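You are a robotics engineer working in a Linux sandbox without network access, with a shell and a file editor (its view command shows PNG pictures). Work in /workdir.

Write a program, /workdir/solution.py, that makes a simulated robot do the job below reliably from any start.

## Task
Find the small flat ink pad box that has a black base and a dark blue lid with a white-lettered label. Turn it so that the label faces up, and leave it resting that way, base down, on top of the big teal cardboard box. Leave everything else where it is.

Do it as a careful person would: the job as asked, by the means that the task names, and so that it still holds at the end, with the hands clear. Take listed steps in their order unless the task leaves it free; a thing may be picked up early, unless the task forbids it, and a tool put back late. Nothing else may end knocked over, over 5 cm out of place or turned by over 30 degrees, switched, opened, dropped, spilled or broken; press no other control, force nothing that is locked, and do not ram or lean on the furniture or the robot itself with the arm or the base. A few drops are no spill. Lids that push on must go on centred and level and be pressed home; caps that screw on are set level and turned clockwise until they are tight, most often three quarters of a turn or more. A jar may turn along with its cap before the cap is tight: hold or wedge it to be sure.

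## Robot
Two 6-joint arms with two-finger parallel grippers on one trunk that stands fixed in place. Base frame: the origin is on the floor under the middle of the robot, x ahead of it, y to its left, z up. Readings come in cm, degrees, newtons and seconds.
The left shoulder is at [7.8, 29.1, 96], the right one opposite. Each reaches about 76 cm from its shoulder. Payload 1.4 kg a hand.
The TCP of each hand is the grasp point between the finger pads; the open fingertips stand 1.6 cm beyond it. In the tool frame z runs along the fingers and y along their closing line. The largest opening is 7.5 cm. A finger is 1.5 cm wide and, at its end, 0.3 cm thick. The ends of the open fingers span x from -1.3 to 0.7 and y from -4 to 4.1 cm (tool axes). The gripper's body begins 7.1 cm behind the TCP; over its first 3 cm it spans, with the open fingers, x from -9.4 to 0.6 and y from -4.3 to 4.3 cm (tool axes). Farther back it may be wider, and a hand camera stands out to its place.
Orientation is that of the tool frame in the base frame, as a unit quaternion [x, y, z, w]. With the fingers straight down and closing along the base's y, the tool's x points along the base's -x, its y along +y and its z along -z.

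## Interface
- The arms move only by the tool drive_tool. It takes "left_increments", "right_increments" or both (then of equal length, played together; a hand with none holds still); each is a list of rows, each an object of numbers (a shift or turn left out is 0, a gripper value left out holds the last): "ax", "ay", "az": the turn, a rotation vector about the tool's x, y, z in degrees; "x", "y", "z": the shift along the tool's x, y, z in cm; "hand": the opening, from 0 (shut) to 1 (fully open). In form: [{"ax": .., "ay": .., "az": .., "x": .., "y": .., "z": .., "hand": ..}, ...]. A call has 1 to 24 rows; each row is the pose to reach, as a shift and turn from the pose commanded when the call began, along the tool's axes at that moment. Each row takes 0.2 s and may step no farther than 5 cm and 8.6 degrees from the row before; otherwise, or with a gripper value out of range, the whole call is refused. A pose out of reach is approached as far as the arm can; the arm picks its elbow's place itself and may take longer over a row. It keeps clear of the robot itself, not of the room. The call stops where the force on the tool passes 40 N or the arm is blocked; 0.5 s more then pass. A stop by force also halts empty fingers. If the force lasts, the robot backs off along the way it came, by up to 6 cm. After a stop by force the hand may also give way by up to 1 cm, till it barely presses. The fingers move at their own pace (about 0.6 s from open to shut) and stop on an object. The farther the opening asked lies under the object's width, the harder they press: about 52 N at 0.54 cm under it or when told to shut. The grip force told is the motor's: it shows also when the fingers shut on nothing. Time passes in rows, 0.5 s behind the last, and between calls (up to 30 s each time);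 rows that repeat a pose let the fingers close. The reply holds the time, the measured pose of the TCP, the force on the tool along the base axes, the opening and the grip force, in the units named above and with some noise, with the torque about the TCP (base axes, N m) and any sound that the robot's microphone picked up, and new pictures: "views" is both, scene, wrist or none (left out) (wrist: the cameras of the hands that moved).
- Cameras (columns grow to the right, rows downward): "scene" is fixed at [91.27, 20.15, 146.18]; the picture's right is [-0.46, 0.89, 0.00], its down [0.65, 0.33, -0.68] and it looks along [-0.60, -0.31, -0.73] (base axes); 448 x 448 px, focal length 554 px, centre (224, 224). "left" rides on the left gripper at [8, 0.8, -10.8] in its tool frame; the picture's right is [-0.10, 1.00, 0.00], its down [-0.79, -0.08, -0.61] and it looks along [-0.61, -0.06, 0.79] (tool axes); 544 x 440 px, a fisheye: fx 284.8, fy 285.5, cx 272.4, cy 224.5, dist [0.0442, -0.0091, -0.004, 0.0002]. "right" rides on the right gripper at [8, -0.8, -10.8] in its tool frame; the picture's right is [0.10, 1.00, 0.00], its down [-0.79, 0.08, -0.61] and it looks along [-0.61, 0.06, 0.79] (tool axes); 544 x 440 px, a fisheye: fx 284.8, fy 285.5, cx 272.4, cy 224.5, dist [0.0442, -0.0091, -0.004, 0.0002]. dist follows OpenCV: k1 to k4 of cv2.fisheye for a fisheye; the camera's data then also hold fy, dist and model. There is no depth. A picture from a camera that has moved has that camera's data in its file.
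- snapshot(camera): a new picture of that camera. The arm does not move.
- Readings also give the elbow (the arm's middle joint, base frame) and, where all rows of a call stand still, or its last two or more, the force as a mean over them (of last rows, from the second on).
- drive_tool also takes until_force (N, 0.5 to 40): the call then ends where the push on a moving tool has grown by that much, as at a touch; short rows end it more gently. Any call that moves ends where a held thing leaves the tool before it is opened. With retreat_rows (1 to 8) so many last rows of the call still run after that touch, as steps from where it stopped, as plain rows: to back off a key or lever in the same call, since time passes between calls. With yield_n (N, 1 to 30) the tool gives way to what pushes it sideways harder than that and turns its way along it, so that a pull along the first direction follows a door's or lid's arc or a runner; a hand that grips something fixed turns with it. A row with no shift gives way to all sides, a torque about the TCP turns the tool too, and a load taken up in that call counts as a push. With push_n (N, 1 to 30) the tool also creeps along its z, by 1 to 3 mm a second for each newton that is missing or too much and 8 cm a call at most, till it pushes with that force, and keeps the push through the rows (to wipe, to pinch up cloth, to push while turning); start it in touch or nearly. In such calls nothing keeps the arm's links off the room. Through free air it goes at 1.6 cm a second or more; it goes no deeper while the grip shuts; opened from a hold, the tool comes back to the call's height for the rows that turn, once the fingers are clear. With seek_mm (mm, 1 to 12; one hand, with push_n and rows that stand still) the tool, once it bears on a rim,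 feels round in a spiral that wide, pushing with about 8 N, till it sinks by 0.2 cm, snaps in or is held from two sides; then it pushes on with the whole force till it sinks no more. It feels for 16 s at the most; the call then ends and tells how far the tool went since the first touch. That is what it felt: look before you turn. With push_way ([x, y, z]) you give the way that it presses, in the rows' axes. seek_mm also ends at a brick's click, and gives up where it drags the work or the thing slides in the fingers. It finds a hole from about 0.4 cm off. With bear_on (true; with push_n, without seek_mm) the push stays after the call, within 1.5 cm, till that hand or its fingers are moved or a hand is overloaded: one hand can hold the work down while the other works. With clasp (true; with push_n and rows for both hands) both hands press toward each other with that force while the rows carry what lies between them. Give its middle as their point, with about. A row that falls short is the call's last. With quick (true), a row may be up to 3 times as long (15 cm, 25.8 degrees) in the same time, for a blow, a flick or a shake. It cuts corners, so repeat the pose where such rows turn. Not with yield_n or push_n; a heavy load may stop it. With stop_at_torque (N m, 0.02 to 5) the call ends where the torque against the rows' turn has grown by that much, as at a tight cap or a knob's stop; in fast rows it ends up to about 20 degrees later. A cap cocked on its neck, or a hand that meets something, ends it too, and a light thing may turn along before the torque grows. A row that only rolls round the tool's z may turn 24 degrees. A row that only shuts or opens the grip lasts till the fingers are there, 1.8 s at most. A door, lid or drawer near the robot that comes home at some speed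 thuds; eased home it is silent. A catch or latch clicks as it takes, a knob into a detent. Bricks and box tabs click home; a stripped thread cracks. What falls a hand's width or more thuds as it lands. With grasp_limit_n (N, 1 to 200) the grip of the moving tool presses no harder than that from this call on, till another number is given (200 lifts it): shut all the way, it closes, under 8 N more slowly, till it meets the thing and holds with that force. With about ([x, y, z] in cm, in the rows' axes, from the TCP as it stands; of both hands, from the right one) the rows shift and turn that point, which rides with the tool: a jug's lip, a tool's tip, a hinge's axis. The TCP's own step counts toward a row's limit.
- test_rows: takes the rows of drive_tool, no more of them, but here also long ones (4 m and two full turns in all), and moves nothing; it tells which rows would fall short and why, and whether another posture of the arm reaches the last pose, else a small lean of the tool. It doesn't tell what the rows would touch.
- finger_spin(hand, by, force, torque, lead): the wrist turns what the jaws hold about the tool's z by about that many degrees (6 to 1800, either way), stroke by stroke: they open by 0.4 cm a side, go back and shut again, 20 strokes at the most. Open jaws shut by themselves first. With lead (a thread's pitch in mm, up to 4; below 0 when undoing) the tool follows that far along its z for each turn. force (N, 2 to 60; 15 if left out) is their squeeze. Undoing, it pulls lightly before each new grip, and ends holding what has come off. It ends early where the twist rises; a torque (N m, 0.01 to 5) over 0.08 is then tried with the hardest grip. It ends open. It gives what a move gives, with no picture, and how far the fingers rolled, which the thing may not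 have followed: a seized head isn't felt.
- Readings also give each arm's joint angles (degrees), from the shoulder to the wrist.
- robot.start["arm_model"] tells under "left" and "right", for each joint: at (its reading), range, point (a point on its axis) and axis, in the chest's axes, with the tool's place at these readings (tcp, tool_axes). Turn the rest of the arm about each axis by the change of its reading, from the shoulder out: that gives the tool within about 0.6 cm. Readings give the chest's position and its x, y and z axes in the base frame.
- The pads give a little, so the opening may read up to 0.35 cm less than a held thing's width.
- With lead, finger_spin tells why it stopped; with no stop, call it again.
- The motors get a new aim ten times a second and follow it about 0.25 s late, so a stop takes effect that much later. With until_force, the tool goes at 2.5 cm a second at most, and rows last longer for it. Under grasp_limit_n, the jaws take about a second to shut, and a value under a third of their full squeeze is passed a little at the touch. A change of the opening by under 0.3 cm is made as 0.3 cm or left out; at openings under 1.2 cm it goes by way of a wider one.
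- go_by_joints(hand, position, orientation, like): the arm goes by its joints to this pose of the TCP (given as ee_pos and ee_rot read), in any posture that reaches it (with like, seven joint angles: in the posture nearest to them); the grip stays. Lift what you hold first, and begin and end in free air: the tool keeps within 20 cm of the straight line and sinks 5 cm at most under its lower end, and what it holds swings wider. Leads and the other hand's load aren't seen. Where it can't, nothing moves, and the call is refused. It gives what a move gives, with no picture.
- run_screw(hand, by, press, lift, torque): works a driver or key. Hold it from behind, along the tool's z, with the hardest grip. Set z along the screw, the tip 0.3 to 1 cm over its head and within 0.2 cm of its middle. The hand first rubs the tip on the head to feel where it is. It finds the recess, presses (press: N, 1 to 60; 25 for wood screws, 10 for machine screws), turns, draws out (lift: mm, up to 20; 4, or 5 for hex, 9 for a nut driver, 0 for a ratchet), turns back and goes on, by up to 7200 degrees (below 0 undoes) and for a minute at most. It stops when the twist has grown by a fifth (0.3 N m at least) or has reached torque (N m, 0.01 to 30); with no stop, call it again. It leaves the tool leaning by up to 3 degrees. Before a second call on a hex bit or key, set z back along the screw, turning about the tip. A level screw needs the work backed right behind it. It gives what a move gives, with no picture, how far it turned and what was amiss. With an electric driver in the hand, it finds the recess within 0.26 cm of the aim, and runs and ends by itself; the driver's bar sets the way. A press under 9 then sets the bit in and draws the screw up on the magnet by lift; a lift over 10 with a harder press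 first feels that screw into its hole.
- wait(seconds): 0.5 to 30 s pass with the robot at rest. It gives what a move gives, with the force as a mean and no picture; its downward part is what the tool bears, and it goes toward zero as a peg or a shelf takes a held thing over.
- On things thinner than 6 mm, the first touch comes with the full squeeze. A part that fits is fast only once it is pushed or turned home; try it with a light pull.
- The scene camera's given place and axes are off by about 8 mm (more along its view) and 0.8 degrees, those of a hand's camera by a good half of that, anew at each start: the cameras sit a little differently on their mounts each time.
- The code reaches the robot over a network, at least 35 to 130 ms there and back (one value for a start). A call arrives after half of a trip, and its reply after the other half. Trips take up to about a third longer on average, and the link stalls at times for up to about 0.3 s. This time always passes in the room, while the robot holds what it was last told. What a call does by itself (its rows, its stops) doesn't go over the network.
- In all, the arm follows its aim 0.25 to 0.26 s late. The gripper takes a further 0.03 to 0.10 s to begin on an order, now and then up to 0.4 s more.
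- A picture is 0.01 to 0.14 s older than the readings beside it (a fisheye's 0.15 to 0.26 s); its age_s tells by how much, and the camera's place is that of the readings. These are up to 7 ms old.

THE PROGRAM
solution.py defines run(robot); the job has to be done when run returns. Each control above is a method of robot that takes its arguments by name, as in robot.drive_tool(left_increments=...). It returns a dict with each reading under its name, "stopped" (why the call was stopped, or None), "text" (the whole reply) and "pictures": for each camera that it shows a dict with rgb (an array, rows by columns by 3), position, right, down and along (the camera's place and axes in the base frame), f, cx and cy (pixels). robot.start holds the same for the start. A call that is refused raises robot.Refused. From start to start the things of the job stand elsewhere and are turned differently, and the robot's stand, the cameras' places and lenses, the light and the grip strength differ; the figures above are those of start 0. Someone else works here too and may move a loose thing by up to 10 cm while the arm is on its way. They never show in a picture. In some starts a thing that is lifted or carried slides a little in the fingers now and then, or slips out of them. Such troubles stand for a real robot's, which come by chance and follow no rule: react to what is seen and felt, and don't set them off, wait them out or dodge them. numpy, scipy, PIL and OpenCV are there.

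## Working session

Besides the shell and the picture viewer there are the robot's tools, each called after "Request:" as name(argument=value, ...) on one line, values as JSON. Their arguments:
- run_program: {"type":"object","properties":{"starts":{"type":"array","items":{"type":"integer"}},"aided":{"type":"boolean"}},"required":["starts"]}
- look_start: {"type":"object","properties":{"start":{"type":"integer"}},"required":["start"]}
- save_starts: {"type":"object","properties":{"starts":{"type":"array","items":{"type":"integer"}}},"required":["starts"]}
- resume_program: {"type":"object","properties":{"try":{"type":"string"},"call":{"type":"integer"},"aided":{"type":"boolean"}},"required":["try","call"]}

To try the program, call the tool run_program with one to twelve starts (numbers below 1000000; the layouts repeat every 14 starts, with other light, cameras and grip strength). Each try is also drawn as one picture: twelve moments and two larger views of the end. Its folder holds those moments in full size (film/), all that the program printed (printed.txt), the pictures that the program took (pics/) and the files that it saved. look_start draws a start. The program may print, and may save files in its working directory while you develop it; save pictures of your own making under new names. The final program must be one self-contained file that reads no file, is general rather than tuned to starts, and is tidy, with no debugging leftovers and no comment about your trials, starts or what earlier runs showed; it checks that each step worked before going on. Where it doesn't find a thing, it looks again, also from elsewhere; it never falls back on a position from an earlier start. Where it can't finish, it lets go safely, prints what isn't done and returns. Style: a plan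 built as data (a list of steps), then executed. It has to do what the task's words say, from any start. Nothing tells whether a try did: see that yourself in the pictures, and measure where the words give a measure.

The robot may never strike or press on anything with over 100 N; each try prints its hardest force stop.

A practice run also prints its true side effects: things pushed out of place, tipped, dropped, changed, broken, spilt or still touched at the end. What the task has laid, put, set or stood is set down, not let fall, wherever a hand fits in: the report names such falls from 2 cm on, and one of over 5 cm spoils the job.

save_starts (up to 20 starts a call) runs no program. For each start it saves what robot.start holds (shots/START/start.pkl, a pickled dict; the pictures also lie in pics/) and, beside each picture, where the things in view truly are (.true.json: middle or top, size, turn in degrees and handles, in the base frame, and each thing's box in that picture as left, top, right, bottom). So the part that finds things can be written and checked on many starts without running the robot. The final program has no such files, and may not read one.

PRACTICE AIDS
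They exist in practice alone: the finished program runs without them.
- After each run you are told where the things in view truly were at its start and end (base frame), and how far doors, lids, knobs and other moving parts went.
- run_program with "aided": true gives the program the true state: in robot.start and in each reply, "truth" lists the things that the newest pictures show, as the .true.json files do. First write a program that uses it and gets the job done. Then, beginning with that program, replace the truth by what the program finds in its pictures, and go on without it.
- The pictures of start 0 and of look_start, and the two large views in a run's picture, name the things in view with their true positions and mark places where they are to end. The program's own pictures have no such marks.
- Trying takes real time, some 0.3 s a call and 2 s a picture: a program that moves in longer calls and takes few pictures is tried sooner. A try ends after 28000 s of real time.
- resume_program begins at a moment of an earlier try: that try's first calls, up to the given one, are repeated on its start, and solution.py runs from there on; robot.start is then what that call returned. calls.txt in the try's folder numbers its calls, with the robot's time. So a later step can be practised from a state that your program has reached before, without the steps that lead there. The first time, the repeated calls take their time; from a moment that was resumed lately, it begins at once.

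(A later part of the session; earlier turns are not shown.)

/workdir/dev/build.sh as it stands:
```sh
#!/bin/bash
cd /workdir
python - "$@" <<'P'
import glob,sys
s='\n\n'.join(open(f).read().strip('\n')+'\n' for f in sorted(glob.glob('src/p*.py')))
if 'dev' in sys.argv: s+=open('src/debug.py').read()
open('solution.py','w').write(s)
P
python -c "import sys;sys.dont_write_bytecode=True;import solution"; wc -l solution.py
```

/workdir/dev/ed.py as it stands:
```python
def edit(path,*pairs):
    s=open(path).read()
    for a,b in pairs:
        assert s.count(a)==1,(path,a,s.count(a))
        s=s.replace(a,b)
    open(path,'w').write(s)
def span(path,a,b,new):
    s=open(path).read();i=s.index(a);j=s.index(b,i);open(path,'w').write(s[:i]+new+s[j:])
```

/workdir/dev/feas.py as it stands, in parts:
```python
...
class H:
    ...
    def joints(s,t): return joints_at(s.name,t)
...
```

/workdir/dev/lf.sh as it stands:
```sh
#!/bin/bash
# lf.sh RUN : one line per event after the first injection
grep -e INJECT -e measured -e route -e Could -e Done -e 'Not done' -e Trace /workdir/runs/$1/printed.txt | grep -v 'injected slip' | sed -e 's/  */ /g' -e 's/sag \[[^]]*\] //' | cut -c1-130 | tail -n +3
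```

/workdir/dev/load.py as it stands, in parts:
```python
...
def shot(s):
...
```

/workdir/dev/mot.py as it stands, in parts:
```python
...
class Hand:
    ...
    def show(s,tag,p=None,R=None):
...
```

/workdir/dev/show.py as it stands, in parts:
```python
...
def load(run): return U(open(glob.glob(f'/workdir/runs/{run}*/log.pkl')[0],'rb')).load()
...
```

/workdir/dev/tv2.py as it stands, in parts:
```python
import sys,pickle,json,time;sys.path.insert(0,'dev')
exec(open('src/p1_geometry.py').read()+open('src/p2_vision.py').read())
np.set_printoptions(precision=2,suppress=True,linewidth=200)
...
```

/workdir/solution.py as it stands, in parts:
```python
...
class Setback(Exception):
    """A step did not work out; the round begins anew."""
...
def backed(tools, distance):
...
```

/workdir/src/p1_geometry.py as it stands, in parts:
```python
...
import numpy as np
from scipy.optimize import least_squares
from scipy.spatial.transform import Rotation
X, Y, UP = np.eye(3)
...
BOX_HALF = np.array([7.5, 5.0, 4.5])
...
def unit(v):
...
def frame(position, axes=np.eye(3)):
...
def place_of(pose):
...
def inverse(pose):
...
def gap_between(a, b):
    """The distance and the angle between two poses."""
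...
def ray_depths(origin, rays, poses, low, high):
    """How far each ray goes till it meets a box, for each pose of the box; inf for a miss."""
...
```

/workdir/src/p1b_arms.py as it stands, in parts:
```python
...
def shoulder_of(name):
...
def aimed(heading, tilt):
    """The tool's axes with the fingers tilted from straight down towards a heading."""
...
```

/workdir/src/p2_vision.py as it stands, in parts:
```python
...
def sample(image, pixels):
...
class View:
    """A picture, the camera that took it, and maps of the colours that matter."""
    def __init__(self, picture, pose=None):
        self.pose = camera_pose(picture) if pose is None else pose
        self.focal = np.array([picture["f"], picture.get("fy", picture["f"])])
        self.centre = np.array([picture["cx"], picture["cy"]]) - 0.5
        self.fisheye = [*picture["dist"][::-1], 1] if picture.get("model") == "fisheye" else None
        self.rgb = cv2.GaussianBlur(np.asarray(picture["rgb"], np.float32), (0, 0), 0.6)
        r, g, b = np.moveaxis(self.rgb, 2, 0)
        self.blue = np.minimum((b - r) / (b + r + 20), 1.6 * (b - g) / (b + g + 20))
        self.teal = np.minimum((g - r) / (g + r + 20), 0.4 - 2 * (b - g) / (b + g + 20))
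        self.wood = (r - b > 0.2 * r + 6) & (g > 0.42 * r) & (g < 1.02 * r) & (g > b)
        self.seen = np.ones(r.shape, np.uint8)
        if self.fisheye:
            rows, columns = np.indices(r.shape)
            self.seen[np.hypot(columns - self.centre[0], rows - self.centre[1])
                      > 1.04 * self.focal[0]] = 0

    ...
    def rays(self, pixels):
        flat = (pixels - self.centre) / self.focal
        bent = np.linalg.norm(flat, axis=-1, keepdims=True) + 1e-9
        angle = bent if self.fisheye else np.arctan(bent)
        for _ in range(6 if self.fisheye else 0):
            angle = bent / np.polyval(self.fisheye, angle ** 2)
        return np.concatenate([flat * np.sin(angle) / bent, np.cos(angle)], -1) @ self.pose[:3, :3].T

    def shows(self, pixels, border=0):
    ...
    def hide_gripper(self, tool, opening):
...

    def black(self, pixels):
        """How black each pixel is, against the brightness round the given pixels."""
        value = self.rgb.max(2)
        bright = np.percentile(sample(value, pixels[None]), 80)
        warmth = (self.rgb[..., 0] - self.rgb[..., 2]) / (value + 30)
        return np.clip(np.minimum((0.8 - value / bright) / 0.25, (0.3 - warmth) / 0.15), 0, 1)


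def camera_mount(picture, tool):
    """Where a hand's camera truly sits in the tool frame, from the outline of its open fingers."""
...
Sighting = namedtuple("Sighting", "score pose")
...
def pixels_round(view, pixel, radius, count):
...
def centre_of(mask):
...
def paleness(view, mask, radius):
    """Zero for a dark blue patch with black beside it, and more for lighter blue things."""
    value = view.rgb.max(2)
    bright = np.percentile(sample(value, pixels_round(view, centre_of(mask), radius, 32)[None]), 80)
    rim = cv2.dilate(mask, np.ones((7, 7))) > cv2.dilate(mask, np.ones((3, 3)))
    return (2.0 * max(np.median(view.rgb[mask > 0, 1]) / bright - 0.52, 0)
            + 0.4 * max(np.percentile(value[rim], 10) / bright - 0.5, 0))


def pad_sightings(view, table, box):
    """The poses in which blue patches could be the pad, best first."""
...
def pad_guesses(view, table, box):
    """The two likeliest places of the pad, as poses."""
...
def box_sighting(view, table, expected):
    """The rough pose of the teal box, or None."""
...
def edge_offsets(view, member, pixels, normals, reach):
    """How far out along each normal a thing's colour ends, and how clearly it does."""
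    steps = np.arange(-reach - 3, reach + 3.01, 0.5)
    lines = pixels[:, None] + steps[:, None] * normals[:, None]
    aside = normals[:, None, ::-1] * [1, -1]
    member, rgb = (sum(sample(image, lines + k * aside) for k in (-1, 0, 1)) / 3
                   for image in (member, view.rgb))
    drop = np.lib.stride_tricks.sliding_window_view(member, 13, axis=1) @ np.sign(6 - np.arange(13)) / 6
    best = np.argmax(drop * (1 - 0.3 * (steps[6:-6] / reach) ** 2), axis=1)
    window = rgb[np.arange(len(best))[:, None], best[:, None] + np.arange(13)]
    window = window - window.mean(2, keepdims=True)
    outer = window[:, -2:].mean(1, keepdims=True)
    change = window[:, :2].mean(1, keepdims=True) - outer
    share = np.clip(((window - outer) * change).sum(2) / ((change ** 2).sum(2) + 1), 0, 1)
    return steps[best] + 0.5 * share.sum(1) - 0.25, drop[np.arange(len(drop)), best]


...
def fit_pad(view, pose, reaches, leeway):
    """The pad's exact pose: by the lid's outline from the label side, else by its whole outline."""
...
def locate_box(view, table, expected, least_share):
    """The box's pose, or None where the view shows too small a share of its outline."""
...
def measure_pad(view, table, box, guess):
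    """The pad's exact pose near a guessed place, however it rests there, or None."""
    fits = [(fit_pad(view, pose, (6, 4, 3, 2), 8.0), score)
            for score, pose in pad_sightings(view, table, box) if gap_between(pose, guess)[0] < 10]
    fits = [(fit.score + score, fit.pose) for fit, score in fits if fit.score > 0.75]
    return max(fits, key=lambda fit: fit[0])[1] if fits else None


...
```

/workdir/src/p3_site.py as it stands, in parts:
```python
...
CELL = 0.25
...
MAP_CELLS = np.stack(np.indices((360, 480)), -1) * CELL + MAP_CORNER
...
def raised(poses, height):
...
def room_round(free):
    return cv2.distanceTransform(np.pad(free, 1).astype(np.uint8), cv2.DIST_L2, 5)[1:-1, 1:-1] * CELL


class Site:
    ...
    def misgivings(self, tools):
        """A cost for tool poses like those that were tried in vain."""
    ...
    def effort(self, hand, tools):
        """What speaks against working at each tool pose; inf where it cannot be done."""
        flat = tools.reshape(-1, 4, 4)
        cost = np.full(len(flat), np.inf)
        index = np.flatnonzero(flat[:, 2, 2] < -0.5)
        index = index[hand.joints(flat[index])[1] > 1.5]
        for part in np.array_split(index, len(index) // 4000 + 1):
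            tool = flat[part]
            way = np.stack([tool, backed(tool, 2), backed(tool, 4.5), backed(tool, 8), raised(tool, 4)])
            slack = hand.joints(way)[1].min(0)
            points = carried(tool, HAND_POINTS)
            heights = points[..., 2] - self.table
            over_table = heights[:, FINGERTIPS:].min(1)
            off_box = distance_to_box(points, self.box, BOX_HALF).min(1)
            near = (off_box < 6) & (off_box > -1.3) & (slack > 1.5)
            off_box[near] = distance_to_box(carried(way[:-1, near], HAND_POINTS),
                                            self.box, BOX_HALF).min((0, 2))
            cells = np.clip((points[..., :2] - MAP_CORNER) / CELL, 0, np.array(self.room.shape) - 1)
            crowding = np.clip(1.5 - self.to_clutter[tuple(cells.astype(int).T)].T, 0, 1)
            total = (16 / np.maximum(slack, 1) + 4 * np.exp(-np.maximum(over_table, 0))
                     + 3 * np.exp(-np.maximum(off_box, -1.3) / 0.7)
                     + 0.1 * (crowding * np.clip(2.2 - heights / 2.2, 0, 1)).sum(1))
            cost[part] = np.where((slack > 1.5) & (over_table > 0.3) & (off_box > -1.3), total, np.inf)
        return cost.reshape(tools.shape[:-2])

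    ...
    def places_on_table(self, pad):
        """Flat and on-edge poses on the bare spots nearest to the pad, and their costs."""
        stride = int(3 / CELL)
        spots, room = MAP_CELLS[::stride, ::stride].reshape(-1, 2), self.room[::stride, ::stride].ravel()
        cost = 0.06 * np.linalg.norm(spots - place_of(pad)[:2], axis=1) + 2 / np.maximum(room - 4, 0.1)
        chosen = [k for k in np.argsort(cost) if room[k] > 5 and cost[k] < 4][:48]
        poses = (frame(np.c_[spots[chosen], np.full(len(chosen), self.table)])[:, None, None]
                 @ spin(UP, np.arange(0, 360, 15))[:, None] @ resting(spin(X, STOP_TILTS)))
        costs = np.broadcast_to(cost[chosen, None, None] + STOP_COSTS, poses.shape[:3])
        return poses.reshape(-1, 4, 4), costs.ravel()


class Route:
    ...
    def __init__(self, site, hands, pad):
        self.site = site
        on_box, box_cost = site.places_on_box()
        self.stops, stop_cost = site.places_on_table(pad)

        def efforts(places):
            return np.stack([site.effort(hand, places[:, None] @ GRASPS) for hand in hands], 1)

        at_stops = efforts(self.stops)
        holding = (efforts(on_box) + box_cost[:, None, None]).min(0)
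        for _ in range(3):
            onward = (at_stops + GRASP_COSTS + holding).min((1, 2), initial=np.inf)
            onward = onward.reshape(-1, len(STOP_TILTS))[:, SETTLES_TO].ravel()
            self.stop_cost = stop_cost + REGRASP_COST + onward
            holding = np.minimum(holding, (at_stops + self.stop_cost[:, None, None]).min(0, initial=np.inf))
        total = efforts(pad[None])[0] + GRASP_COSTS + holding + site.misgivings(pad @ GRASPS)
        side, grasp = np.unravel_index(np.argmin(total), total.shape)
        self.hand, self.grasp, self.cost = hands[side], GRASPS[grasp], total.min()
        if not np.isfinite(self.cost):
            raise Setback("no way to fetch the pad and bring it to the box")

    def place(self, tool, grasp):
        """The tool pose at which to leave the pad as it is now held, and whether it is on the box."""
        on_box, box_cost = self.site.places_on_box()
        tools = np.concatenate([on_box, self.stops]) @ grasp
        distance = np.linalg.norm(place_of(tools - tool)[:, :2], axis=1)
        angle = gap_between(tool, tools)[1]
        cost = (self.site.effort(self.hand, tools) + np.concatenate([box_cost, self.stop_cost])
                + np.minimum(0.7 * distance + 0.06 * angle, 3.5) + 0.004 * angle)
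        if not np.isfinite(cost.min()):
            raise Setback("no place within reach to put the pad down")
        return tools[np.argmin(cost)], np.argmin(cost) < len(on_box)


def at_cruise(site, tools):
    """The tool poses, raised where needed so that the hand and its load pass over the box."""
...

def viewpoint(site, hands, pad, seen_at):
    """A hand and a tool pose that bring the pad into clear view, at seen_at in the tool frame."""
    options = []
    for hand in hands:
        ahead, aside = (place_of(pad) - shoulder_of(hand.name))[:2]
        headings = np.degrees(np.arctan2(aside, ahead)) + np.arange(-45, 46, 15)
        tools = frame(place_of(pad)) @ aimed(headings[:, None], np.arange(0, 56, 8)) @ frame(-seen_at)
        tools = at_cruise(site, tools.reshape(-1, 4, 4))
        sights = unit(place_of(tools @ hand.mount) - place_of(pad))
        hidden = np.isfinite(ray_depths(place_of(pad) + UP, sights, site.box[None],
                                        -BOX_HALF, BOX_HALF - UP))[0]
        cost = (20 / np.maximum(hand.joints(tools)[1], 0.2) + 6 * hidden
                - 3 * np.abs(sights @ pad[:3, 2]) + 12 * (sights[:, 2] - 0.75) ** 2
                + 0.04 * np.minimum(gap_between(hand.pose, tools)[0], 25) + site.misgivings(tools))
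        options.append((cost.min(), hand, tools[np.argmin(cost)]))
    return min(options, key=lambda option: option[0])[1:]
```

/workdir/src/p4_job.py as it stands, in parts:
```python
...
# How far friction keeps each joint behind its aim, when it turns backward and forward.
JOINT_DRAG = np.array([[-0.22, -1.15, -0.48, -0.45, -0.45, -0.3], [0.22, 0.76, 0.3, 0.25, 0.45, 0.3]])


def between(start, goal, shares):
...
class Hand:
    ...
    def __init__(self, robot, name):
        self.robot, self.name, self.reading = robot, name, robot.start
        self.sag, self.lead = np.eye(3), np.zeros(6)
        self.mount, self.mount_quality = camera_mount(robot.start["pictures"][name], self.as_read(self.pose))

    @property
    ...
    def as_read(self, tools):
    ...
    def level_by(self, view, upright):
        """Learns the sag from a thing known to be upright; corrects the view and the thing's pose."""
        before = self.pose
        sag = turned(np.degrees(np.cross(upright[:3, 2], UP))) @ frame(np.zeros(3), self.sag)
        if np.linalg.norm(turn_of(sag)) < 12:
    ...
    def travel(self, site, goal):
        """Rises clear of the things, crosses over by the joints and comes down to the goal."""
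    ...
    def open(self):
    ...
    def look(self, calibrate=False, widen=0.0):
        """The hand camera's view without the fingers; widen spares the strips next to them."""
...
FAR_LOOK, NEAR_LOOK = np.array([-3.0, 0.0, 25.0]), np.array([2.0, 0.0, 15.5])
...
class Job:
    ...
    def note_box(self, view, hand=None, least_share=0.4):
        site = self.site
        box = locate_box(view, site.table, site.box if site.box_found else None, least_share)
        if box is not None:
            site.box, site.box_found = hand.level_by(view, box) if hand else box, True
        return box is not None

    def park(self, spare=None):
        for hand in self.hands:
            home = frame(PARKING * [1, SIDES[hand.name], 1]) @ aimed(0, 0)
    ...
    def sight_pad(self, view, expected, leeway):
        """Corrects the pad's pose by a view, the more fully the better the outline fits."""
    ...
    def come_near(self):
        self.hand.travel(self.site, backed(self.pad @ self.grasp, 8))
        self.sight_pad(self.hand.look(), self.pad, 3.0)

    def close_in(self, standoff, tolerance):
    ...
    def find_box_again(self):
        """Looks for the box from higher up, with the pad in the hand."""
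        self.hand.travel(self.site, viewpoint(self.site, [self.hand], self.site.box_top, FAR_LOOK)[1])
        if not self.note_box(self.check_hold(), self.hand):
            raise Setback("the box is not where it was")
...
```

```bash
cd /workdir; python - <<'P'
exec(open('/workdir/dev/ed.py').read())
edit('src/p2_vision.py',
('''        self.seen = np.ones(r.shape, np.uint8)
''','''        # Teal is darker than wood; brightened, it is as good a gauge of the light.
        self.value = self.rgb.max(2) * np.where(self.teal > 0.14, 1.45, 1).astype(np.float32)
        self.seen = np.ones(r.shape, np.uint8)
'''),
('''        value = self.rgb.max(2)
        bright = np.percentile(sample(value, pixels[None]), 80)
        warmth = (self.rgb[..., 0] - self.rgb[..., 2]) / (value + 30)
        return np.clip(np.minimum((0.8 - value / bright) / 0.25, (0.3 - warmth) / 0.15), 0, 1)
''','''        shade = self.value / self.light(pixels)
        warmth = (self.rgb[..., 0] - self.rgb[..., 2]) / (self.value + 30)
        return np.clip(np.minimum((0.8 - shade) / 0.25, (0.3 - warmth) / 0.15), 0, 1)
'''),
('''    def black(self, pixels):
        """How black each pixel is, against the brightness round the given pixels."""
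''','''    def light(self, pixels):
        return np.percentile(sample(self.value, pixels[None]), 80) + 1

    def black(self, pixels):
        """How black each pixel is, against the light at the given pixels."""
'''),
('''    value = view.rgb.max(2)
    bright = np.percentile(sample(value, pixels_round(view, centre_of(mask), radius, 32)[None]), 80)
''','''    light = view.light(pixels_round(view, centre_of(mask), radius, 32))
'''),
('/ bright - 0.52, 0)','/ light - 0.52, 0)'),
('np.percentile(value[rim], 10) / bright','np.percentile(view.value[rim], 10) / light'))
span('src/p3_site.py','def viewpoint(','    return min(options','''def viewpoint(site, hands, pad, seen_at):
    """A hand and a tool pose that bring the pad into clear view, at seen_at in the tool frame.

    What is too far for that is looked at from farther back.
    """
    farther = np.array([0.0, 8.0, 20.0])
    options = []
    for hand in hands:
        ahead, aside = (place_of(pad) - shoulder_of(hand.name))[:2]
        headings = np.degrees(np.arctan2(aside, ahead)) + np.arange(-45, 46, 15)
        tools = aimed(headings[:, None], np.arange(0, 56, 8)).reshape(-1, 1, 4, 4)
        tools = frame(place_of(pad)) @ tools @ frame(-seen_at - np.outer(farther, UP))
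        tools = at_cruise(site, tools.reshape(-1, 4, 4))
        sights = unit(place_of(tools @ hand.mount) - place_of(pad))
        hidden = np.isfinite(ray_depths(place_of(pad) + UP, sights, site.box[None],
                                        -BOX_HALF, BOX_HALF - UP))[0]
        slack = hand.joints(tools)[1]
        cost = (20 / np.maximum(slack, 0.2) - np.minimum(slack, 0) + np.resize(farther, len(tools))
                + 9 * hidden - 3 * np.abs(sights @ pad[:3, 2]) + 12 * (sights[:, 2] - 0.75) ** 2
                + 0.04 * np.minimum(gap_between(hand.pose, tools)[0], 25) + site.misgivings(tools))
        options.append((cost.min(), hand, tools[np.argmin(cost)]))
''')
P
cat > dev/tm.py <<'P'
# measure_pad on all logged near views
exec(open('/workdir/dev/show.py').read().split("if __name__")[0])
from multiprocessing import Pool
def one(d):
    run=d.split('/')[-2];st,LOG,EV=load(run);out=[];done=set()
    for n,name,pose,a,r in EV:
        near=(name=='fit_pad' and a[1]==(6,4,3,2)) or name=='measure_pad'
        if not near or n in done: continue
        done.add(n);rep=LOG[n-1][2];h=list(rep['pictures'])[0];e=[e for e in EV if e[0]==n and e[1]=='pad_sightings'][0]
        mount=camera_mount(st['pictures'][h],frame(st[h+'_ee_pos'],Rotation.from_quat(st[h+'_ee_rot']).as_matrix()))[0]
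        v=View(rep['pictures'][h],pose);v.hide_gripper(pose@inverse(mount),7.5)
        S=pad_sightings(v,*e[3]);T=[x for x in rep['truth'] if x['name']=='ink pad case']
        for g in [S[0].pose] if S else []:
            fits=[(fit_pad(v,p,(6,4,3,2),8.),s) for s,p in S if gap_between(p,g)[0]<10]
            f,s=max(fits,key=lambda x:x[0].score+x[1])
            t=min(T,key=lambda x:np.linalg.norm(x['centre']-place_of(f.pose))) if T else dict(centre=np.zeros(3),tilt=0)
            out.append((run[:3]+'_'+run[9:],n,s,f.score,np.linalg.norm(t['centre']-place_of(f.pose)),t['centre'][2],t['tilt'],np.degrees(np.arccos(f.pose[2,2]))-t['tilt']))
    return out
if __name__=='__main__':
    with Pool(2) as p: R=sum(p.map(one,[d for d in sorted(glob.glob('/workdir/runs/0*/log.pkl')) if d.split('/')[-2]>=sys.argv[1]]),[])
    A=np.array([r[2:] for r in R]);true=A[:,2]<4
    for name,m in (('table',true&(A[:,3]<80)),('box',true&(A[:,3]>80)),('false',~true)): print(name,m.sum(),np.percentile(A[m,:2],[0,5,50,100],axis=0).T.round(2).tolist() if m.any() else '')
    for r in R:
        if r[4]<4 and (r[2]<.75 or r[3]<.9 or abs(r[7])>8): print(r[:2],np.round(r[2:],2))
P
time OMP_NUM_THREADS=1 python dev/tm.py 011; python dev/tv.py | tail -4
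```

```text
table 84 [[0.67, 0.71, 0.95, 0.98], [0.58, 0.68, 1.0, 1.0]]
box 32 [[0.84, 0.84, 0.89, 0.97], [1.0, 1.0, 1.0, 1.0]]
false 22 [[0.45, 0.5, 0.61, 0.93], [0.0, 0.0, 0.69, 1.0]]
('014_7002', 51) [  0.73   0.85   2.74  75.8  180.   -18.41]
('014_7002', 55) [  0.8    0.81   2.62  75.8  180.   -17.32]
('014_7002', 59) [  0.79   0.87   2.18  75.8  180.    -9.75]
('014_7002', 64) [  0.71   0.83   0.63  75.8  180.   -37.19]
('014_7002', 80) [  0.73   0.85   1.06  75.8  180.   -39.1 ]
('014_7002', 98) [  0.73   0.83   1.98  75.8  180.   -36.79]
('014_7002', 103) [  0.74   0.85   0.95  75.8  180.   -39.08]
('014_7002', 119) [  0.84   0.79   1.1   75.8  180.    -6.17]
('014_7002', 137) [  0.74   0.82   2.21  75.8  180.   -37.02]
('014_7002', 142) [  0.87   0.58   2.28  75.8  180.   -36.2 ]
('014_7002', 158) [  0.72   0.85   1.28  75.8  180.   -40.17]
('014_8408', 33) [  0.86   0.89   0.55  75.8  180.    -1.18]
('015_8411', 38) [ 0.71  0.63  2.35 75.8   0.   25.26]
('015_8411', 51) [ 0.71  0.64  1.93 75.8   0.   24.9 ]
('015_8411', 86) [ 0.7   0.66  2.16 75.8   0.   23.69]
('015_8411', 92) [ 0.67  0.62  2.8  75.8   0.    3.46]
36 box 0.99 [ 1.2 -0.6  0. ] pad 0.61 [ 0.7 -0.2 -1.7] [0.61, 0.56]
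37 box 0.93 [-1.3 -0.4  0. ] pad 0.62 [-2.1 -0.2 -1.5] [0.61, 0.54]
38 box 0.99 [1.5 0.4 0. ] pad 0.65 [ 0.2  1.3 -0.9] [0.65, 0.57]
39 box 0.99 [ 1.9 -0.1  0. ] pad 0.68 [ 2.8  0.3 -0.2] [0.67, 0.58]
real	1m2.444s
user	1m40.259s
sys	0m7.460s
```

```bash
cd /workdir; python - <<'P'
exec(open('/workdir/dev/ed.py').read())
edit('src/p2_vision.py',('''    fits = [(fit_pad(view, pose, (6, 4, 3, 2), 8.0), score)
            for score, pose in pad_sightings(view, table, box) if gap_between(pose, guess)[0] < 10]
    fits = [(fit.score + score, fit.pose) for fit, score in fits if fit.score > 0.75]
    return max(fits, key=lambda fit: fit[0])[1] if fits else None
''','''    best = Sighting(0.0, None)
    for score, pose in pad_sightings(view, table, box):
        if score > 0.7 and gap_between(pose, guess)[0] < 10:
            fit = fit_pad(view, pose, (6, 4, 3, 2), 8.0)
            if fit.score > 0.8 and score + fit.score > best.score:
                best = Sighting(score + fit.score, fit.pose)
    return best.pose
'''))
edit('dev/tm.py',("if r[4]<4 and (r[2]<.75 or r[3]<.9 or abs(r[7])>8)","if r[4]>=4 and r[2]>.65 and r[3]>.75"))
P
OMP_NUM_THREADS=1 python dev/tm.py 014 | tail -n +4; cat dev/tv.py
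```

```text
('014_7009', 36) [ 0.73  1.    9.35 75.8   0.    2.5 ]
('015_8411', 56) [ 0.91  1.    4.83 75.8   0.    4.19]
exec(open('dev/load.py').read())
for s in range(40):
    st,P,B,T=shot(s)
    v=View(st['pictures']['scene'])
    f=box_sighting(v,75,None);b=locate_box(v,75,None,.4)
    S=pad_sightings(v,75,b)
    print(s,'box %.2f'%f.score,place_of(b-B).round(1),'pad',f'{S[0].score:.2f}',place_of(S[0].pose-P).round(1),[round(float(x.score),2) for x in S[1:3]])
```

```bash
cd /workdir; cat > dev/tv.py <<'P'
exec(open('dev/load.py').read())
import os
R=[]
for s in sorted(map(int,os.listdir('shots'))):
    st,P,B,T=shot(s)
    v=View(st['pictures']['scene'])
    f=box_sighting(v,75,None);b=locate_box(v,75,None,.4)
    S=pad_sightings(v,75,b);G=pad_guesses(v,75,b)
    if not S or P is None: print(s,'none',P is None);continue
    R.append([f.score,np.linalg.norm(place_of(b-B)),S[0].score,np.linalg.norm(place_of(S[0].pose-P)),len(G)])
    if R[-1][3]>4 or S[0].score<.55 or len(G)>1: print(s,np.round(R[-1],2),[place_of(g).round(0) for g in G])
print(np.percentile(R,[0,50,100],axis=0))
P
python dev/tv.py; dev/build.sh dev
```

```text
3 [0.97 1.3  0.84 1.44 2.  ] [array([61., -1., 76.]), array([ 83., -17.,  77.])]
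7 [0.92 2.19 0.71 4.36 1.  ] [array([57., 13., 76.])]
10 [0.99 1.43 0.55 3.1  1.  ] [array([59.,  7., 76.])]
11 [0.99 0.47 0.68 0.64 2.  ] [array([65., 10., 78.]), array([ 73., -19.,  77.])]
27 [0.99 1.02 0.61 1.2  2.  ] [array([61.,  7., 76.]), array([ 70., -24.,  75.])]
28 [ 0.96  4.91  0.67 30.8   2.  ] [array([59., 39., 78.]), array([41., 12., 76.])]
32 [0.89 0.77 0.7  0.29 2.  ] [array([66., 10., 77.]), array([ 73., -21.,  76.])]
33 [0.85 1.46 0.6  2.51 2.  ] [array([64.,  4., 76.]), array([ 73., -27.,  77.])]
35 [0.92 0.88 0.61 1.72 2.  ] [array([57., 10., 76.]), array([ 65., -20.,  76.])]
[[ 0.85  0.22  0.55  0.29  1.  ]
 [ 0.98  1.32  0.65  1.97  1.  ]
 [ 0.99  4.91  0.85 30.8   2.  ]]
1315 solution.py
```

Request:
run_program(starts=[9807,9809,9812,9802,9813], aided=true)

```text
start 9807: the program ran to its end; ended at 251 s after 104 calls; force stops 0; side effects: none; picture: runs/016_start9807/film.png
truly, at the start (base frame, cm): ink pad case middle [58.3, 9.6, 77.2], turned 45.0 degrees; supply box middle [44.7, -6.9, 79.5], turned -4.0 degrees; filled resin mould middle [48.8, -24.7, 75.8], turned -135.0 degrees; kraft gift box middle [38.9, -33.2, 76.5], turned -135.0 degrees; filled resin mould middle [55.2, -18.4, 75.8], turned -135.0 degrees; wooden plaque middle [30.4, -42.4, 75.6], turned -135.0 degrees; separated paint bottle middle [38.5, -45.6, 80.0], turned -135.0 degrees; separated paint bottle middle [45.3, -45.3, 80.0], turned -135.0 degrees; clip box middle [60.8, 7.1, 76.7], turned 45.0 degrees; paint dish middle [65.4, -20.9, 75.5], turned -45.0 degrees; water jar middle [71.8, -13.8, 81.0], turned -45.0 degrees
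truly, at the end (base frame, cm): ink pad case middle [35.1, -7.2, 84.8], turned -76.0 degrees; supply box middle [35.1, -7.4, 79.5], turned -4.0 degrees; wooden plaque middle [30.4, -42.4, 75.6], turned -135.0 degrees; separated paint bottle middle [38.5, -45.6, 80.0], turned -135.0 degrees; gift box lid middle [23.0, -52.0, 76.0], turned -135.0 degrees; kraft gift box middle [38.9, -33.2, 76.5], turned -135.0 degrees; separated paint bottle middle [45.3, -45.3, 80.0], turned -135.0 degrees; wooden rosette middle [28.3, -58.0, 75.4], turned -135.0 degrees; badge front middle [13.4, -60.1, 75.4], turned -135.0 degrees; filled resin mould middle [48.8, -24.7, 75.8], turned -135.0 degrees; badge front middle [17.7, -64.3, 75.4], turned -135.0 degrees; paint shaker power switch middle [49.9, -57.7, 79.9], turned to -7.0 degrees (shut -7.0, open 7.0); glue gun base power switch middle [38.0, -64.9, 76.6], turned to -7.0 degrees (shut -7.0, open 7.0); badge front middle [21.9, -68.6, 75.4], turned -135.0 degrees; badge back middle [7.8, -65.8, 75.3], turned -135.0 degrees; glue gun middle [42.2, -69.1, 83.6], turned -135.0 degrees
truly, parts that move: glue gun trigger slides from 0 (shut) to 14 (open) mm: -0 at the start, -0 to -0 on the way, -0 at the end; paint shaker power switch turns from -7 (shut) to 7 (open) degrees: -7 at the start, -7 to -7 on the way, -7 at the end; glue gun base power switch turns from -7 (shut) to 7 (open) degrees: -7 at the start, -7 to -7 on the way, -7 at the end
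................................................................................................................................................................................................................................................................................................................................................................................................................................................................................................................................................................................................................................................................................................................................................................................................................................................................................................................................................................................................................................................................................................................................................................................................................................................................................................................................................................................................................................................................................................................................................................................................................................................................................................................................................................................................................................................................................................................................................................................................................................................................................................................................................................................................................................................................................................................................................................................................................................................................................................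............................................................................
calls 95 clock [250.7]

start 9809: the program ran to its end; ended at 346 s after 160 calls; force stops 0; side effects: none; picture: runs/016_start9809/film.png
truly, at the start (base frame, cm): ink pad case middle [58.3, 9.6, 77.2], turned 45.0 degrees; supply box middle [46.5, -5.9, 79.5], turned 6.0 degrees; filled resin mould middle [48.8, -24.7, 75.8], turned -135.0 degrees; kraft gift box middle [38.9, -33.2, 76.5], turned -135.0 degrees; filled resin mould middle [55.2, -18.4, 75.8], turned -135.0 degrees; wooden plaque middle [30.4, -42.4, 75.6], turned -135.0 degrees; separated paint bottle middle [38.5, -45.6, 80.0], turned -135.0 degrees; clip box middle [60.8, 7.1, 76.7], turned 45.0 degrees; separated paint bottle middle [45.3, -45.3, 80.0], turned -135.0 degrees; ink pad case middle [63.7, 19.9, 75.8], turned -45.0 degrees; paint dish middle [65.4, -20.9, 75.5], turned -45.0 degrees; water jar middle [71.8, -13.8, 81.0], turned -45.0 degrees
truly, at the end (base frame, cm): ink pad case middle [46.7, -8.9, 84.8], turned -149.0 degrees; supply box middle [47.4, -8.4, 79.5], turned 0.0 degrees; wooden plaque middle [30.4, -42.4, 75.6], turned -135.0 degrees; separated paint bottle middle [38.5, -45.6, 80.0], turned -135.0 degrees; gift box lid middle [23.0, -52.0, 76.0], turned -135.0 degrees; kraft gift box middle [38.9, -33.2, 76.5], turned -135.0 degrees; separated paint bottle middle [45.3, -45.3, 80.0], turned -135.0 degrees; wooden rosette middle [28.3, -58.0, 75.4], turned -135.0 degrees; badge front middle [13.4, -60.1, 75.4], turned -135.0 degrees; filled resin mould middle [48.8, -24.7, 75.8], turned -135.0 degrees; badge front middle [17.7, -64.3, 75.4], turned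 -135.0 degrees; glue gun trigger middle [40.9, -67.8, 84.2], slid to -0.0 (shut 0.0, open 1.4); paint shaker power switch middle [49.9, -57.7, 79.9], turned to -7.0 degrees (shut -7.0, open 7.0); glue gun base power switch middle [38.0, -64.9, 76.6], turned to -7.0 degrees (shut -7.0, open 7.0); badge front middle [21.9, -68.6, 75.4], turned -135.0 degrees; badge back middle [7.8, -65.8, 75.3], turned -135.0 degrees
truly, parts that move: glue gun base power switch turns from -7 (shut) to 7 (open) degrees: -7 at the start, -7 to -7 on the way, -7 at the end; paint shaker power switch turns from -7 (shut) to 7 (open) degrees: -7 at the start, -7 to -7 on the way, -7 at the end; glue gun trigger slides from 0 (shut) to 14 (open) mm: -0 at the start, -0 to -0 on the way, -0 at the end; resin lamp power switch turns from -7 (shut) to 7 (open) degrees: -7 at the start, -7 to -7 on the way, -7 at the end
..............................................................................................................................................................................................................................................................................................................................................................................................................................................................................................................................................................................................................................................................................................................................................................................................................................................................................................................................................................................................................................................................................................................................................................................................................................................................................................................................................................................................................................................................................................................................................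.............................................................................................................................................................................................................................................................................................................................................................................................................................................................................................................................................................................................................................................................................................................................................................................................................................................................................................................................................................................................................................
calls 151 clock [346.3]

start 9812: the program ran to its end; ended at 236 s after 103 calls; force stops 0; side effects: ink pad case was dropped, not set down; picture: runs/016_start9812/film.png
truly, at the start (base frame, cm): ink pad case middle [65.4, 2.5, 77.2], turned 45.0 degrees; supply box middle [49.6, -15.1, 79.5], turned 143.0 degrees; kraft gift box middle [46.0, -40.3, 76.5], turned -135.0 degrees; filled resin mould middle [55.9, -31.8, 75.8], turned -135.0 degrees; filled resin mould middle [62.2, -25.5, 75.8], turned -135.0 degrees; wooden plaque middle [37.5, -49.5, 75.6], turned -135.0 degrees; separated paint bottle middle [45.6, -52.7, 80.0], turned -135.0 degrees
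truly, at the end (base frame, cm): ink pad case middle [65.4, -13.6, 75.8], turned 118.0 degrees; supply box middle [49.5, -15.1, 79.5], turned 142.0 degrees; wooden plaque middle [37.5, -49.5, 75.6], turned -135.0 degrees; gift box lid middle [30.1, -59.0, 76.0], turned -135.0 degrees; kraft gift box middle [46.0, -40.3, 76.5], turned -135.0 degrees; separated paint bottle middle [45.6, -52.7, 80.0], turned -135.0 degrees; separated paint bottle middle [52.3, -52.3, 80.0], turned -135.0 degrees; badge front middle [20.5, -67.2, 75.4], turned -135.0 degrees; wooden rosette middle [35.4, -65.1, 75.4], turned -135.0 degrees; filled resin mould middle [55.9, -31.8, 75.8], turned -135.0 degrees; badge front middle [24.7, -71.4, 75.4], turned -135.0 degrees
truly, parts that move: resin lamp power switch turns from -7 (shut) to 7 (open) degrees: -7 at the start, -7 to -7 on the way, -7 at the end; resin lamp start button slides from 0 (shut) to 2 (open) mm: -0 at the start, -0 to -0 on the way, -0 at the end; resin lamp tray slides from 0 (shut) to 115 (open) mm: 0 at the start, 0 to 0 on the way, 0 at the end
............................................................................................................................................................................................................................................................................................................................................................................................................................................................................................................................................................................................................................................................................................................................................................................................................................................................................................................................................................................................................................................................................................................................................................................................................................................................................................................................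................................................................................................................................................................................................................................................................................................................................................................................................................................................................................................................................................................................................................................................................................................................................................................................................................................................................................................................................................................................................................................................................................................................................................................................................................................................
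calls 97 clock [236.0]

start 9802: the program ran to its end; ended at 622 s after 250 calls; force stops 0; side effects: ink pad case was dropped, not set down; picture: runs/016_start9802/film.png
truly, at the start (base frame, cm): ink pad case middle [65.4, 9.6, 77.2], turned 45.0 degrees; supply box middle [47.4, -7.7, 79.5], turned -107.0 degrees; kraft gift box middle [46.0, -33.2, 76.5], turned -135.0 degrees; ink pad case middle [67.8, 16.9, 75.8], turned -45.0 degrees; clip box middle [67.9, 7.1, 76.7], turned 45.0 degrees; filled resin mould middle [55.9, -24.7, 75.8], turned -135.0 degrees; wooden plaque middle [37.5, -42.4, 75.6], turned -135.0 degrees
truly, at the end (base frame, cm): ink pad case middle [48.0, -6.4, 84.8], turned -131.0 degrees; supply box middle [47.3, -7.9, 79.5], turned -107.0 degrees; gift box lid middle [30.1, -52.0, 76.0], turned -135.0 degrees; wooden plaque middle [37.5, -42.4, 75.6], turned -135.0 degrees; separated paint bottle middle [45.6, -45.6, 80.0], turned -135.0 degrees; kraft gift box middle [46.0, -33.2, 76.5], turned -135.0 degrees; badge front middle [20.5, -60.1, 75.4], turned -135.0 degrees; wooden rosette middle [35.4, -58.0, 75.4], turned -135.0 degrees; separated paint bottle middle [52.3, -45.2, 80.0], turned -135.0 degrees; badge front middle [24.8, -64.3, 75.4], turned -135.0 degrees; badge back middle [14.9, -65.8, 75.3], turned -135.0 degrees; badge front middle [29.0, -68.6, 75.4], turned -135.0 degrees; badge back middle [19.1, -70.0, 75.3], turned -135.0 degrees; filled resin mould middle [55.9, -24.7, 75.8], turned -135.0 degrees; glue gun trigger middle [48.0, -67.8, 84.2], slid to -0.0 (shut 0.0, open 1.4); glue gun base power switch middle [45.1, -64.9, 76.6], turned to -7.0 degrees (shut -7.0,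 open 7.0)
truly, parts that move: glue gun trigger slides from 0 (shut) to 14 (open) mm: -0 at the start, -0 to -0 on the way, -0 at the end; glue gun base power switch turns from -7 (shut) to 7 (open) degrees: -7 at the start, -7 to -7 on the way, -7 at the end; resin lamp tray slides from 0 (shut) to 115 (open) mm: 0 at the start, 0 to 0 on the way, 0 at the end; resin lamp power switch turns from -7 (shut) to 7 (open) degrees: -7 at the start, -7 to -7 on the way, -7 at the end; paint shaker cup slides from 0 (shut) to 3 (open) mm: -0 at the start, -0 to -0 on the way, -0 at the end; paint shaker power switch turns from -7 (shut) to 7 (open) degrees: -7 at the start, -7 to -7 on the way, -7 at the end; resin lamp start button slides from 0 (shut) to 2 (open) mm: -0 at the start, -0 to -0 on the way, -0 at the end
...................................................................................................................................................................................................................................................................................................................................................................................................................................................................................................................................................................................................................................................................................................................................................................................................................................................................................................................................................................................................................................................................................................................................................................................................................................................................................................................................................................................................................................................................................................................................................................................................................................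........................................................................................................................................................................................................................................................................................................................................................................................................................................................................................................................................................................................................................................................................................................................................................................................................................................................................................................................................
calls 241 clock [622.4]

start 9813: the program ran to its end; ended at 181 s after 76 calls; force stops 0; side effects: none; picture: runs/016_start9813/film.png
truly, at the start (base frame, cm): ink pad case middle [61.8, 6.1, 77.2], turned 45.0 degrees; supply box middle [44.7, -0.7, 79.5], turned -119.0 degrees; filled resin mould middle [52.3, -28.3, 75.8], turned -135.0 degrees; kraft gift box middle [42.4, -36.8, 76.5], turned -135.0 degrees; filled resin mould middle [58.7, -21.9, 75.8], turned -135.0 degrees; clip box middle [64.3, 3.6, 76.7], turned 45.0 degrees; wooden plaque middle [34.0, -45.9, 75.6], turned -135.0 degrees; separated paint bottle middle [42.1, -49.1, 80.0], turned -135.0 degrees
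truly, at the end (base frame, cm): ink pad case middle [44.6, -9.2, 84.8], turned -132.0 degrees; supply box middle [44.5, -8.9, 79.5], turned -120.0 degrees; wooden plaque middle [34.0, -45.9, 75.6], turned -135.0 degrees; gift box lid middle [26.5, -55.5, 76.0], turned -135.0 degrees; separated paint bottle middle [42.1, -49.1, 80.0], turned -135.0 degrees; kraft gift box middle [42.4, -36.8, 76.5], turned -135.0 degrees; separated paint bottle middle [48.8, -48.8, 80.0], turned -135.0 degrees; wooden rosette middle [31.8, -61.5, 75.4], turned -135.0 degrees; badge front middle [17.0, -63.6, 75.4], turned -135.0 degrees; filled resin mould middle [52.3, -28.3, 75.8], turned -135.0 degrees; badge front middle [21.2, -67.9, 75.4], turned -135.0 degrees; badge back middle [11.3, -69.3, 75.3], turned -135.0 degrees
......................................................................................................................................................................................................................................................................................................................................................................................................................................................................................................................................................................................................................................................................................................................................................................................................................................................................................................................................................................................................................................................................................................................................................................................................................................................................................................................................................................................................................................................................................................................................................................................................................................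......................................................................................................................................................................................................................................................................................................................................................................................................................................................................................................................................................................................................................................................................................................................................................................................................................................................................................................................................
calls 70 clock [180.6]
```

```bash
cd /workdir; for s in 9807 9809 9812 9802 9813; do echo "== $s"; dev/lf.sh 016_start$s | sed -e 's/ stops.*//' -e 's/ measured//' -e 's/tilt //; s/yaw //' | grep -v INJECT | uniq | head -34; done
```

```text
== 9807
 25 [53.7 8.4 77. ] 0.4 89 | true [53.5, 9.6, 75.8] 0 90
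 route left cost 4.4 slant -25 span 4.4
 45 [50.2 4.1 76.7] 0.9 105 | true [50.4, 5.8, 75.8] 0 104
 route left cost 4.9 slant -10 span 4.4
 64 [50.6 4.6 76.7] 1.0 101 | true [50.6, 5.9, 75.8] 0 100
 route right cost 5.3 slant 28 span 4.4
 93 [33.7 -9.4 86.5] 2.4 104 | true [35.1, -7.2, 84.8] 0 104
Done: the ink pad lies label up on the teal box.
== 9809
 25 [50.4 3.4 75. ] 0.5 47 | true [50.0, 3.4, 75.8] 0 51
 route left cost 13.7 slant -50 span 6.2
Could not put the fingers round the pad: the fingers do not line up with the pad.
 48 None | true [50.0, 3.4, 75.8] 0 51
 53 None | true [50.0, 3.4, 75.8] 0 51
 60 None | true [50.0, 3.4, 75.8] 0 51
 66 None | true [50.0, 3.4, 75.8] 0 51
 68 None | true [50.0, 3.4, 75.8] 0 51
 78 [50.5 3. 75. ] 0.3 47 | true [50.0, 3.4, 75.8] 0 51
 route left cost 13.6 slant -45 span 6.2
 97 [49.6 4.2 74.6] 2.0 45 | true [48.6, 3.9, 75.8] 0 48
 route left cost 12.1 slant -25 span 6.2
 124 [49.8 3. 74.8] 0.4 23 | true [49.2, 3.5, 75.8] 0 26
 route left cost 8.3 slant -38 span 6.2
 149 [47. -8.9 84.1] 0.3 27 | true [46.7, -8.9, 84.8] 0 31
Done: the ink pad lies label up on the teal box.
== 9812
 28 None | true [67.3, -13.9, 75.8] 180 135
 30 None | true [67.3, -13.9, 75.8] 180 135
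 35 None | true [67.3, -13.9, 75.8] 180 135
 39 None | true [67.3, -13.9, 75.8] 180 135
 46 None | true [67.3, -13.9, 75.8] 180 135
 48 [ 68.3 -13.9 75.5] 179.3 133 | true [67.3, -13.9, 75.8] 180 135
 route right cost 61.9 slant 45 span 6.2
 80 [ 65.8 -14. 76.4] 177.5 117 | true [65.4, -13.6, 75.8] 180 118
Could not choose a hand and a grasp: no way to fetch the pad and bring it to the box.
 84 [ 65.7 -14. 76.2] 178.9 118 | true [65.4, -13.6, 75.8] 180 118
Could not choose a hand and a grasp: no way to fetch the pad and bring it to the box.
 91 None | true [65.4, -13.6, 75.8] 180 118
 95 [ 66.3 -13.6 75.8] 179.0 116 | true [65.4, -13.6, 75.8] 180 118
Could not choose a hand and a grasp: no way to fetch the pad and bring it to the box.
Not done: the ink pad does not lie label up on the teal box.
== 9802
 25 [59.7 17.3 76. ] 178.8 14 | true [59.4, 16.7, 75.8] 180 11
 route left cost 38.4 slant -32 span 6.2
 46 [59.1 17.4 75.9] 179.3 11 | true [58.9, 17.1, 75.8] 180 9
 route left cost 38.8 slant -32 span 6.2
 66 [59.4 17.5 75.7] 179.1 10 | true [58.8, 17.4, 75.8] 180 7
 route left cost 38.8 slant 45 span 6.2
 96 None | true [51.9, 6.0, 77.2] 83 177
 103 [52.4 1. 74.9] 43.4 178 | true [51.9, 6.0, 77.2] 83 177
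 route left cost 36.8 slant 0 span 1.7
Could not come near the pad: the pad is not where it was.
 116 None | true [51.9, 6.0, 77.2] 83 177
 123 None | true [51.9, 6.0, 77.2] 83 177
 130 None | true [51.9, 6.0, 77.2] 83 177
 134 None | true [51.9, 6.0, 77.2] 83 177
 140 None | true [51.9, 6.0, 77.2] 83 177
 149 None | true [51.9, 6.0, 77.2] 83 177
 158 None | true [51.9, 6.0, 77.2] 83 177
 172 None | true [51.9, 6.0, 77.2] 83 177
 181 None | true [51.9, 6.0, 77.2] 83 177
Could not find the box and the pad: the ink pad was not found.
 187 [52.8 5.7 76.9] 79.0 179 | true [51.9, 6.0, 77.2] 83 177
 route left cost 33.4 slant 0 span 1.7
 215 [ 34.1 -13.8 76.3] 78.6 176 | true [34.0, -14.3, 77.2] 83 176
 route right cost 4.3 slant 36 span 6.2
 240 [48.2 -6.8 84. ] 1.3 49 | true [48.0, -6.4, 84.8] 0 49
Done: the ink pad lies label up on the teal box.
== 9813
 25 [60.2 11.8 75.6] 0.3 42 | true [59.6, 12.0, 75.8] 0 43
 route left cost 8.0 slant -38 span 6.2
 44 [45. -5.8 85.1] 0.5 46 | true [44.8, -5.0, 84.8] 0 48
 route right cost 5.1 slant -25 span 4.4
 69 [44.8 -9.1 84.6] 2.7 50 | true [44.6, -9.2, 84.8] 0 48
Done: the ink pad lies label up on the teal box.
```

```bash
cd /workdir; python - <<'P'
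exec(open('/workdir/dev/show.py').read().split("if __name__")[0])
for run in ('012_start117','014_start8408','016_start9807','016_start9813','016_start9809'):
    st,LOG,EV=load(run);prev=None;pk=0
    for k,(n,kw,r) in enumerate(LOG,1):
        b=[x for x in r.get('truth',[]) or [] if x['name']=='supply box']
        if not b: continue
        c=np.array(b[0]['centre'])
        if prev is not None and np.abs(c-prev).max()>.7:
            print(run,pk,k,prev,c,b[0]['yaw'])
            for j in range(pk-1,k):
                q=LOG[j][2];h='left' if 'left_increments' in LOG[j][1] else 'right'
                if 'left_ee_pos' in q and j>k-6: print('    ',j+1,h[0],q['clock'],np.round(q[h+'_ee_pos']),q[h+'_width'])
        prev=c;pk=k
P
```

```text
012_start117 32 33 [ 52.5 -18.2  79.5] [ 44.3 -19.8  79.5] 61.0
     32 l 73.5 [ 22.  36. 103.] 7.49
     33 r 79.0 [50. -2. 90.] 7.49
014_start8408 27 28 [46.5 -8.7 79.5] [40.6 -9.4 79.5] 156.0
     27 l 68.8 [43.  6. 98.] 7.49
     28 l 72.0 [49.  2. 89.] 7.49
016_start9807 17 18 [44.7 -6.9 79.5] [34.8 -7.5 79.5] -4.0
     17 l 37.6 [57. 10. 82.] 6.12
     18 l 49.3 [48. -1. 93.] 0.0
016_start9813 17 18 [44.7 -0.7 79.5] [44.5 -8.9 79.5] -120.0
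     17 l 36.4 [61.  7. 81.] 6.14
     18 l 48.1 [51.  3. 91.] 0.0
016_start9809 105 106 [47.  -7.2 79.5] [47.3 -8.3 79.5] 0.0
     105 l 248.7 [48.  5. 79.] 7.5
     106 l 250.5 [49.  4. 77.] 7.5
```

```bash
cd /workdir; python - <<'P'
exec(open('/workdir/dev/ed.py').read())
edit('src/p4_job.py',('''        self.hand.travel(self.site, backed(self.pad @ self.grasp, 8))
        self.sight_pad(self.hand.look(), self.pad, 3.0)
''','''        site = self.site
        self.hand.travel(site, backed(self.pad @ self.grasp, 8))
        view, box = self.hand.look(), site.box
        self.note_box(view, self.hand)
        if gap_between(box, site.box)[0] > 3.5:
            raise Setback("the box has moved")
        self.sight_pad(view, self.pad, 3.0)
'''))
P
dev/build.sh; awk 'length>100{print FILENAME": "FNR": "length}' src/p*.py; python -m pyflakes solution.py 2>&1 | head
```

```text
1230 solution.py
src/p2_vision.py: 58: 101
src/p2_vision.py: 320: 104
src/p3_site.py: 77: 101
src/p3_site.py: 130: 104
src/p3_site.py: 144: 103
src/p3_site.py: 162: 105
src/p3_site.py: 163: 103
src/p3_site.py: 188: 108
src/p3_site.py: 196: 102
src/p4_job.py: 7: 102
src/p4_job.py: 36: 109
src/p4_job.py: 54: 102
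src/p4_job.py: 286: 102
python3.13: No module named pyflakes
```

```bash
cd /workdir; python - <<'P'
exec(open('/workdir/dev/ed.py').read())
edit('src/p2_vision.py',
('''        return np.concatenate([flat * np.sin(angle) / bent, np.cos(angle)], -1) @ self.pose[:3, :3].T
''','''        local = np.concatenate([flat * np.sin(angle) / bent, np.cos(angle)], -1)
        return local @ self.pose[:3, :3].T
'''),
('''    drop = np.lib.stride_tricks.sliding_window_view(member, 13, axis=1) @ np.sign(6 - np.arange(13)) / 6
''','''    drop = sliding_window_view(member, 13, axis=1) @ np.sign(6 - np.arange(13)) / 6
'''))
edit('src/p1_geometry.py',('from scipy.optimize','from numpy.lib.stride_tricks import sliding_window_view\nfrom scipy.optimize'))
edit('src/p3_site.py',
('''    return cv2.distanceTransform(np.pad(free, 1).astype(np.uint8), cv2.DIST_L2, 5)[1:-1, 1:-1] * CELL
''','''    padded = np.pad(free, 1).astype(np.uint8)
    return cv2.distanceTransform(padded, cv2.DIST_L2, 5)[1:-1, 1:-1] * CELL
'''),
('''            way = np.stack([tool, backed(tool, 2), backed(tool, 4.5), backed(tool, 8), raised(tool, 4)])
''','''            way = np.stack([*(backed(tool, far) for far in (0, 2, 4.5, 8)), raised(tool, 4)])
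'''),
('''            cost[part] = np.where((slack > 1.5) & (over_table > 0.3) & (off_box > -1.3), total, np.inf)
''','''            possible = (slack > 1.5) & (over_table > 0.3) & (off_box > -1.3)
            cost[part] = np.where(possible, total, np.inf)
'''),
('''        stride = int(3 / CELL)
        spots, room = MAP_CELLS[::stride, ::stride].reshape(-1, 2), self.room[::stride, ::stride].ravel()
        cost = 0.06 * np.linalg.norm(spots - place_of(pad)[:2], axis=1) + 2 / np.maximum(room - 4, 0.1)
''','''        sparse = (slice(None, None, int(3 / CELL)),) * 2
        spots, room = MAP_CELLS[sparse].reshape(-1, 2), self.room[sparse].ravel()
        distance = np.linalg.norm(spots - place_of(pad)[:2], axis=1)
        cost = 0.06 * distance + 2 / np.maximum(room - 4, 0.1)
'''),
('''            holding = np.minimum(holding, (at_stops + self.stop_cost[:, None, None]).min(0, initial=np.inf))
''','''            by_table = (at_stops + self.stop_cost[:, None, None]).min(0, initial=np.inf)
            holding = np.minimum(holding, by_table)
'''),
('''        """The tool pose at which to leave the pad as it is now held, and whether it is on the box."""''',
 '''        """The tool pose at which to leave the pad as now held, and whether that is on the box."""'''))
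edit('src/p4_job.py',
('''JOINT_DRAG = np.array([[-0.22, -1.15, -0.48, -0.45, -0.45, -0.3], [0.22, 0.76, 0.3, 0.25, 0.45, 0.3]])
''','''JOINT_DRAG = np.array([[-0.22, -1.15, -0.48, -0.45, -0.45, -0.3],
                       [0.22, 0.76, 0.3, 0.25, 0.45, 0.3]])
'''),
('''        self.mount, self.mount_quality = camera_mount(robot.start["pictures"][name], self.as_read(self.pose))
''','''        self.mount, self.mount_quality = camera_mount(robot.start["pictures"][name], self.pose)
'''),
('''"""Learns the sag from a thing known to be upright; corrects the view and the thing's pose."""''','''"""Learns the sag from a thing known to be upright; corrects the view and its pose."""'''),
('''        self.hand.travel(self.site, viewpoint(self.site, [self.hand], self.site.box_top, FAR_LOOK)[1])
''','''        _, tool = viewpoint(self.site, [self.hand], self.site.box_top, FAR_LOOK)
        self.hand.travel(self.site, tool)
'''))
P
dev/build.sh; awk 'length>100{print FILENAME": "FNR": "length}' src/p*.py; python - <<'P'
import re,ast
s=open('/workdir/solution.py').read();t=ast.parse(s)
names=set()
for n in ast.walk(t):
    if isinstance(n,(ast.FunctionDef,ast.ClassDef)): names.add(n.name)
for n in t.body:
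    if isinstance(n,ast.Assign):
        for x in ast.walk(n.targets[0]):
            if isinstance(x,ast.Name): names.add(x.id)
print([n for n in names if len(re.findall(r'\b'+n+r'\b',s))<2])
P
dev/build.sh dev
```

```text
1238 solution.py
[]
1328 solution.py
```

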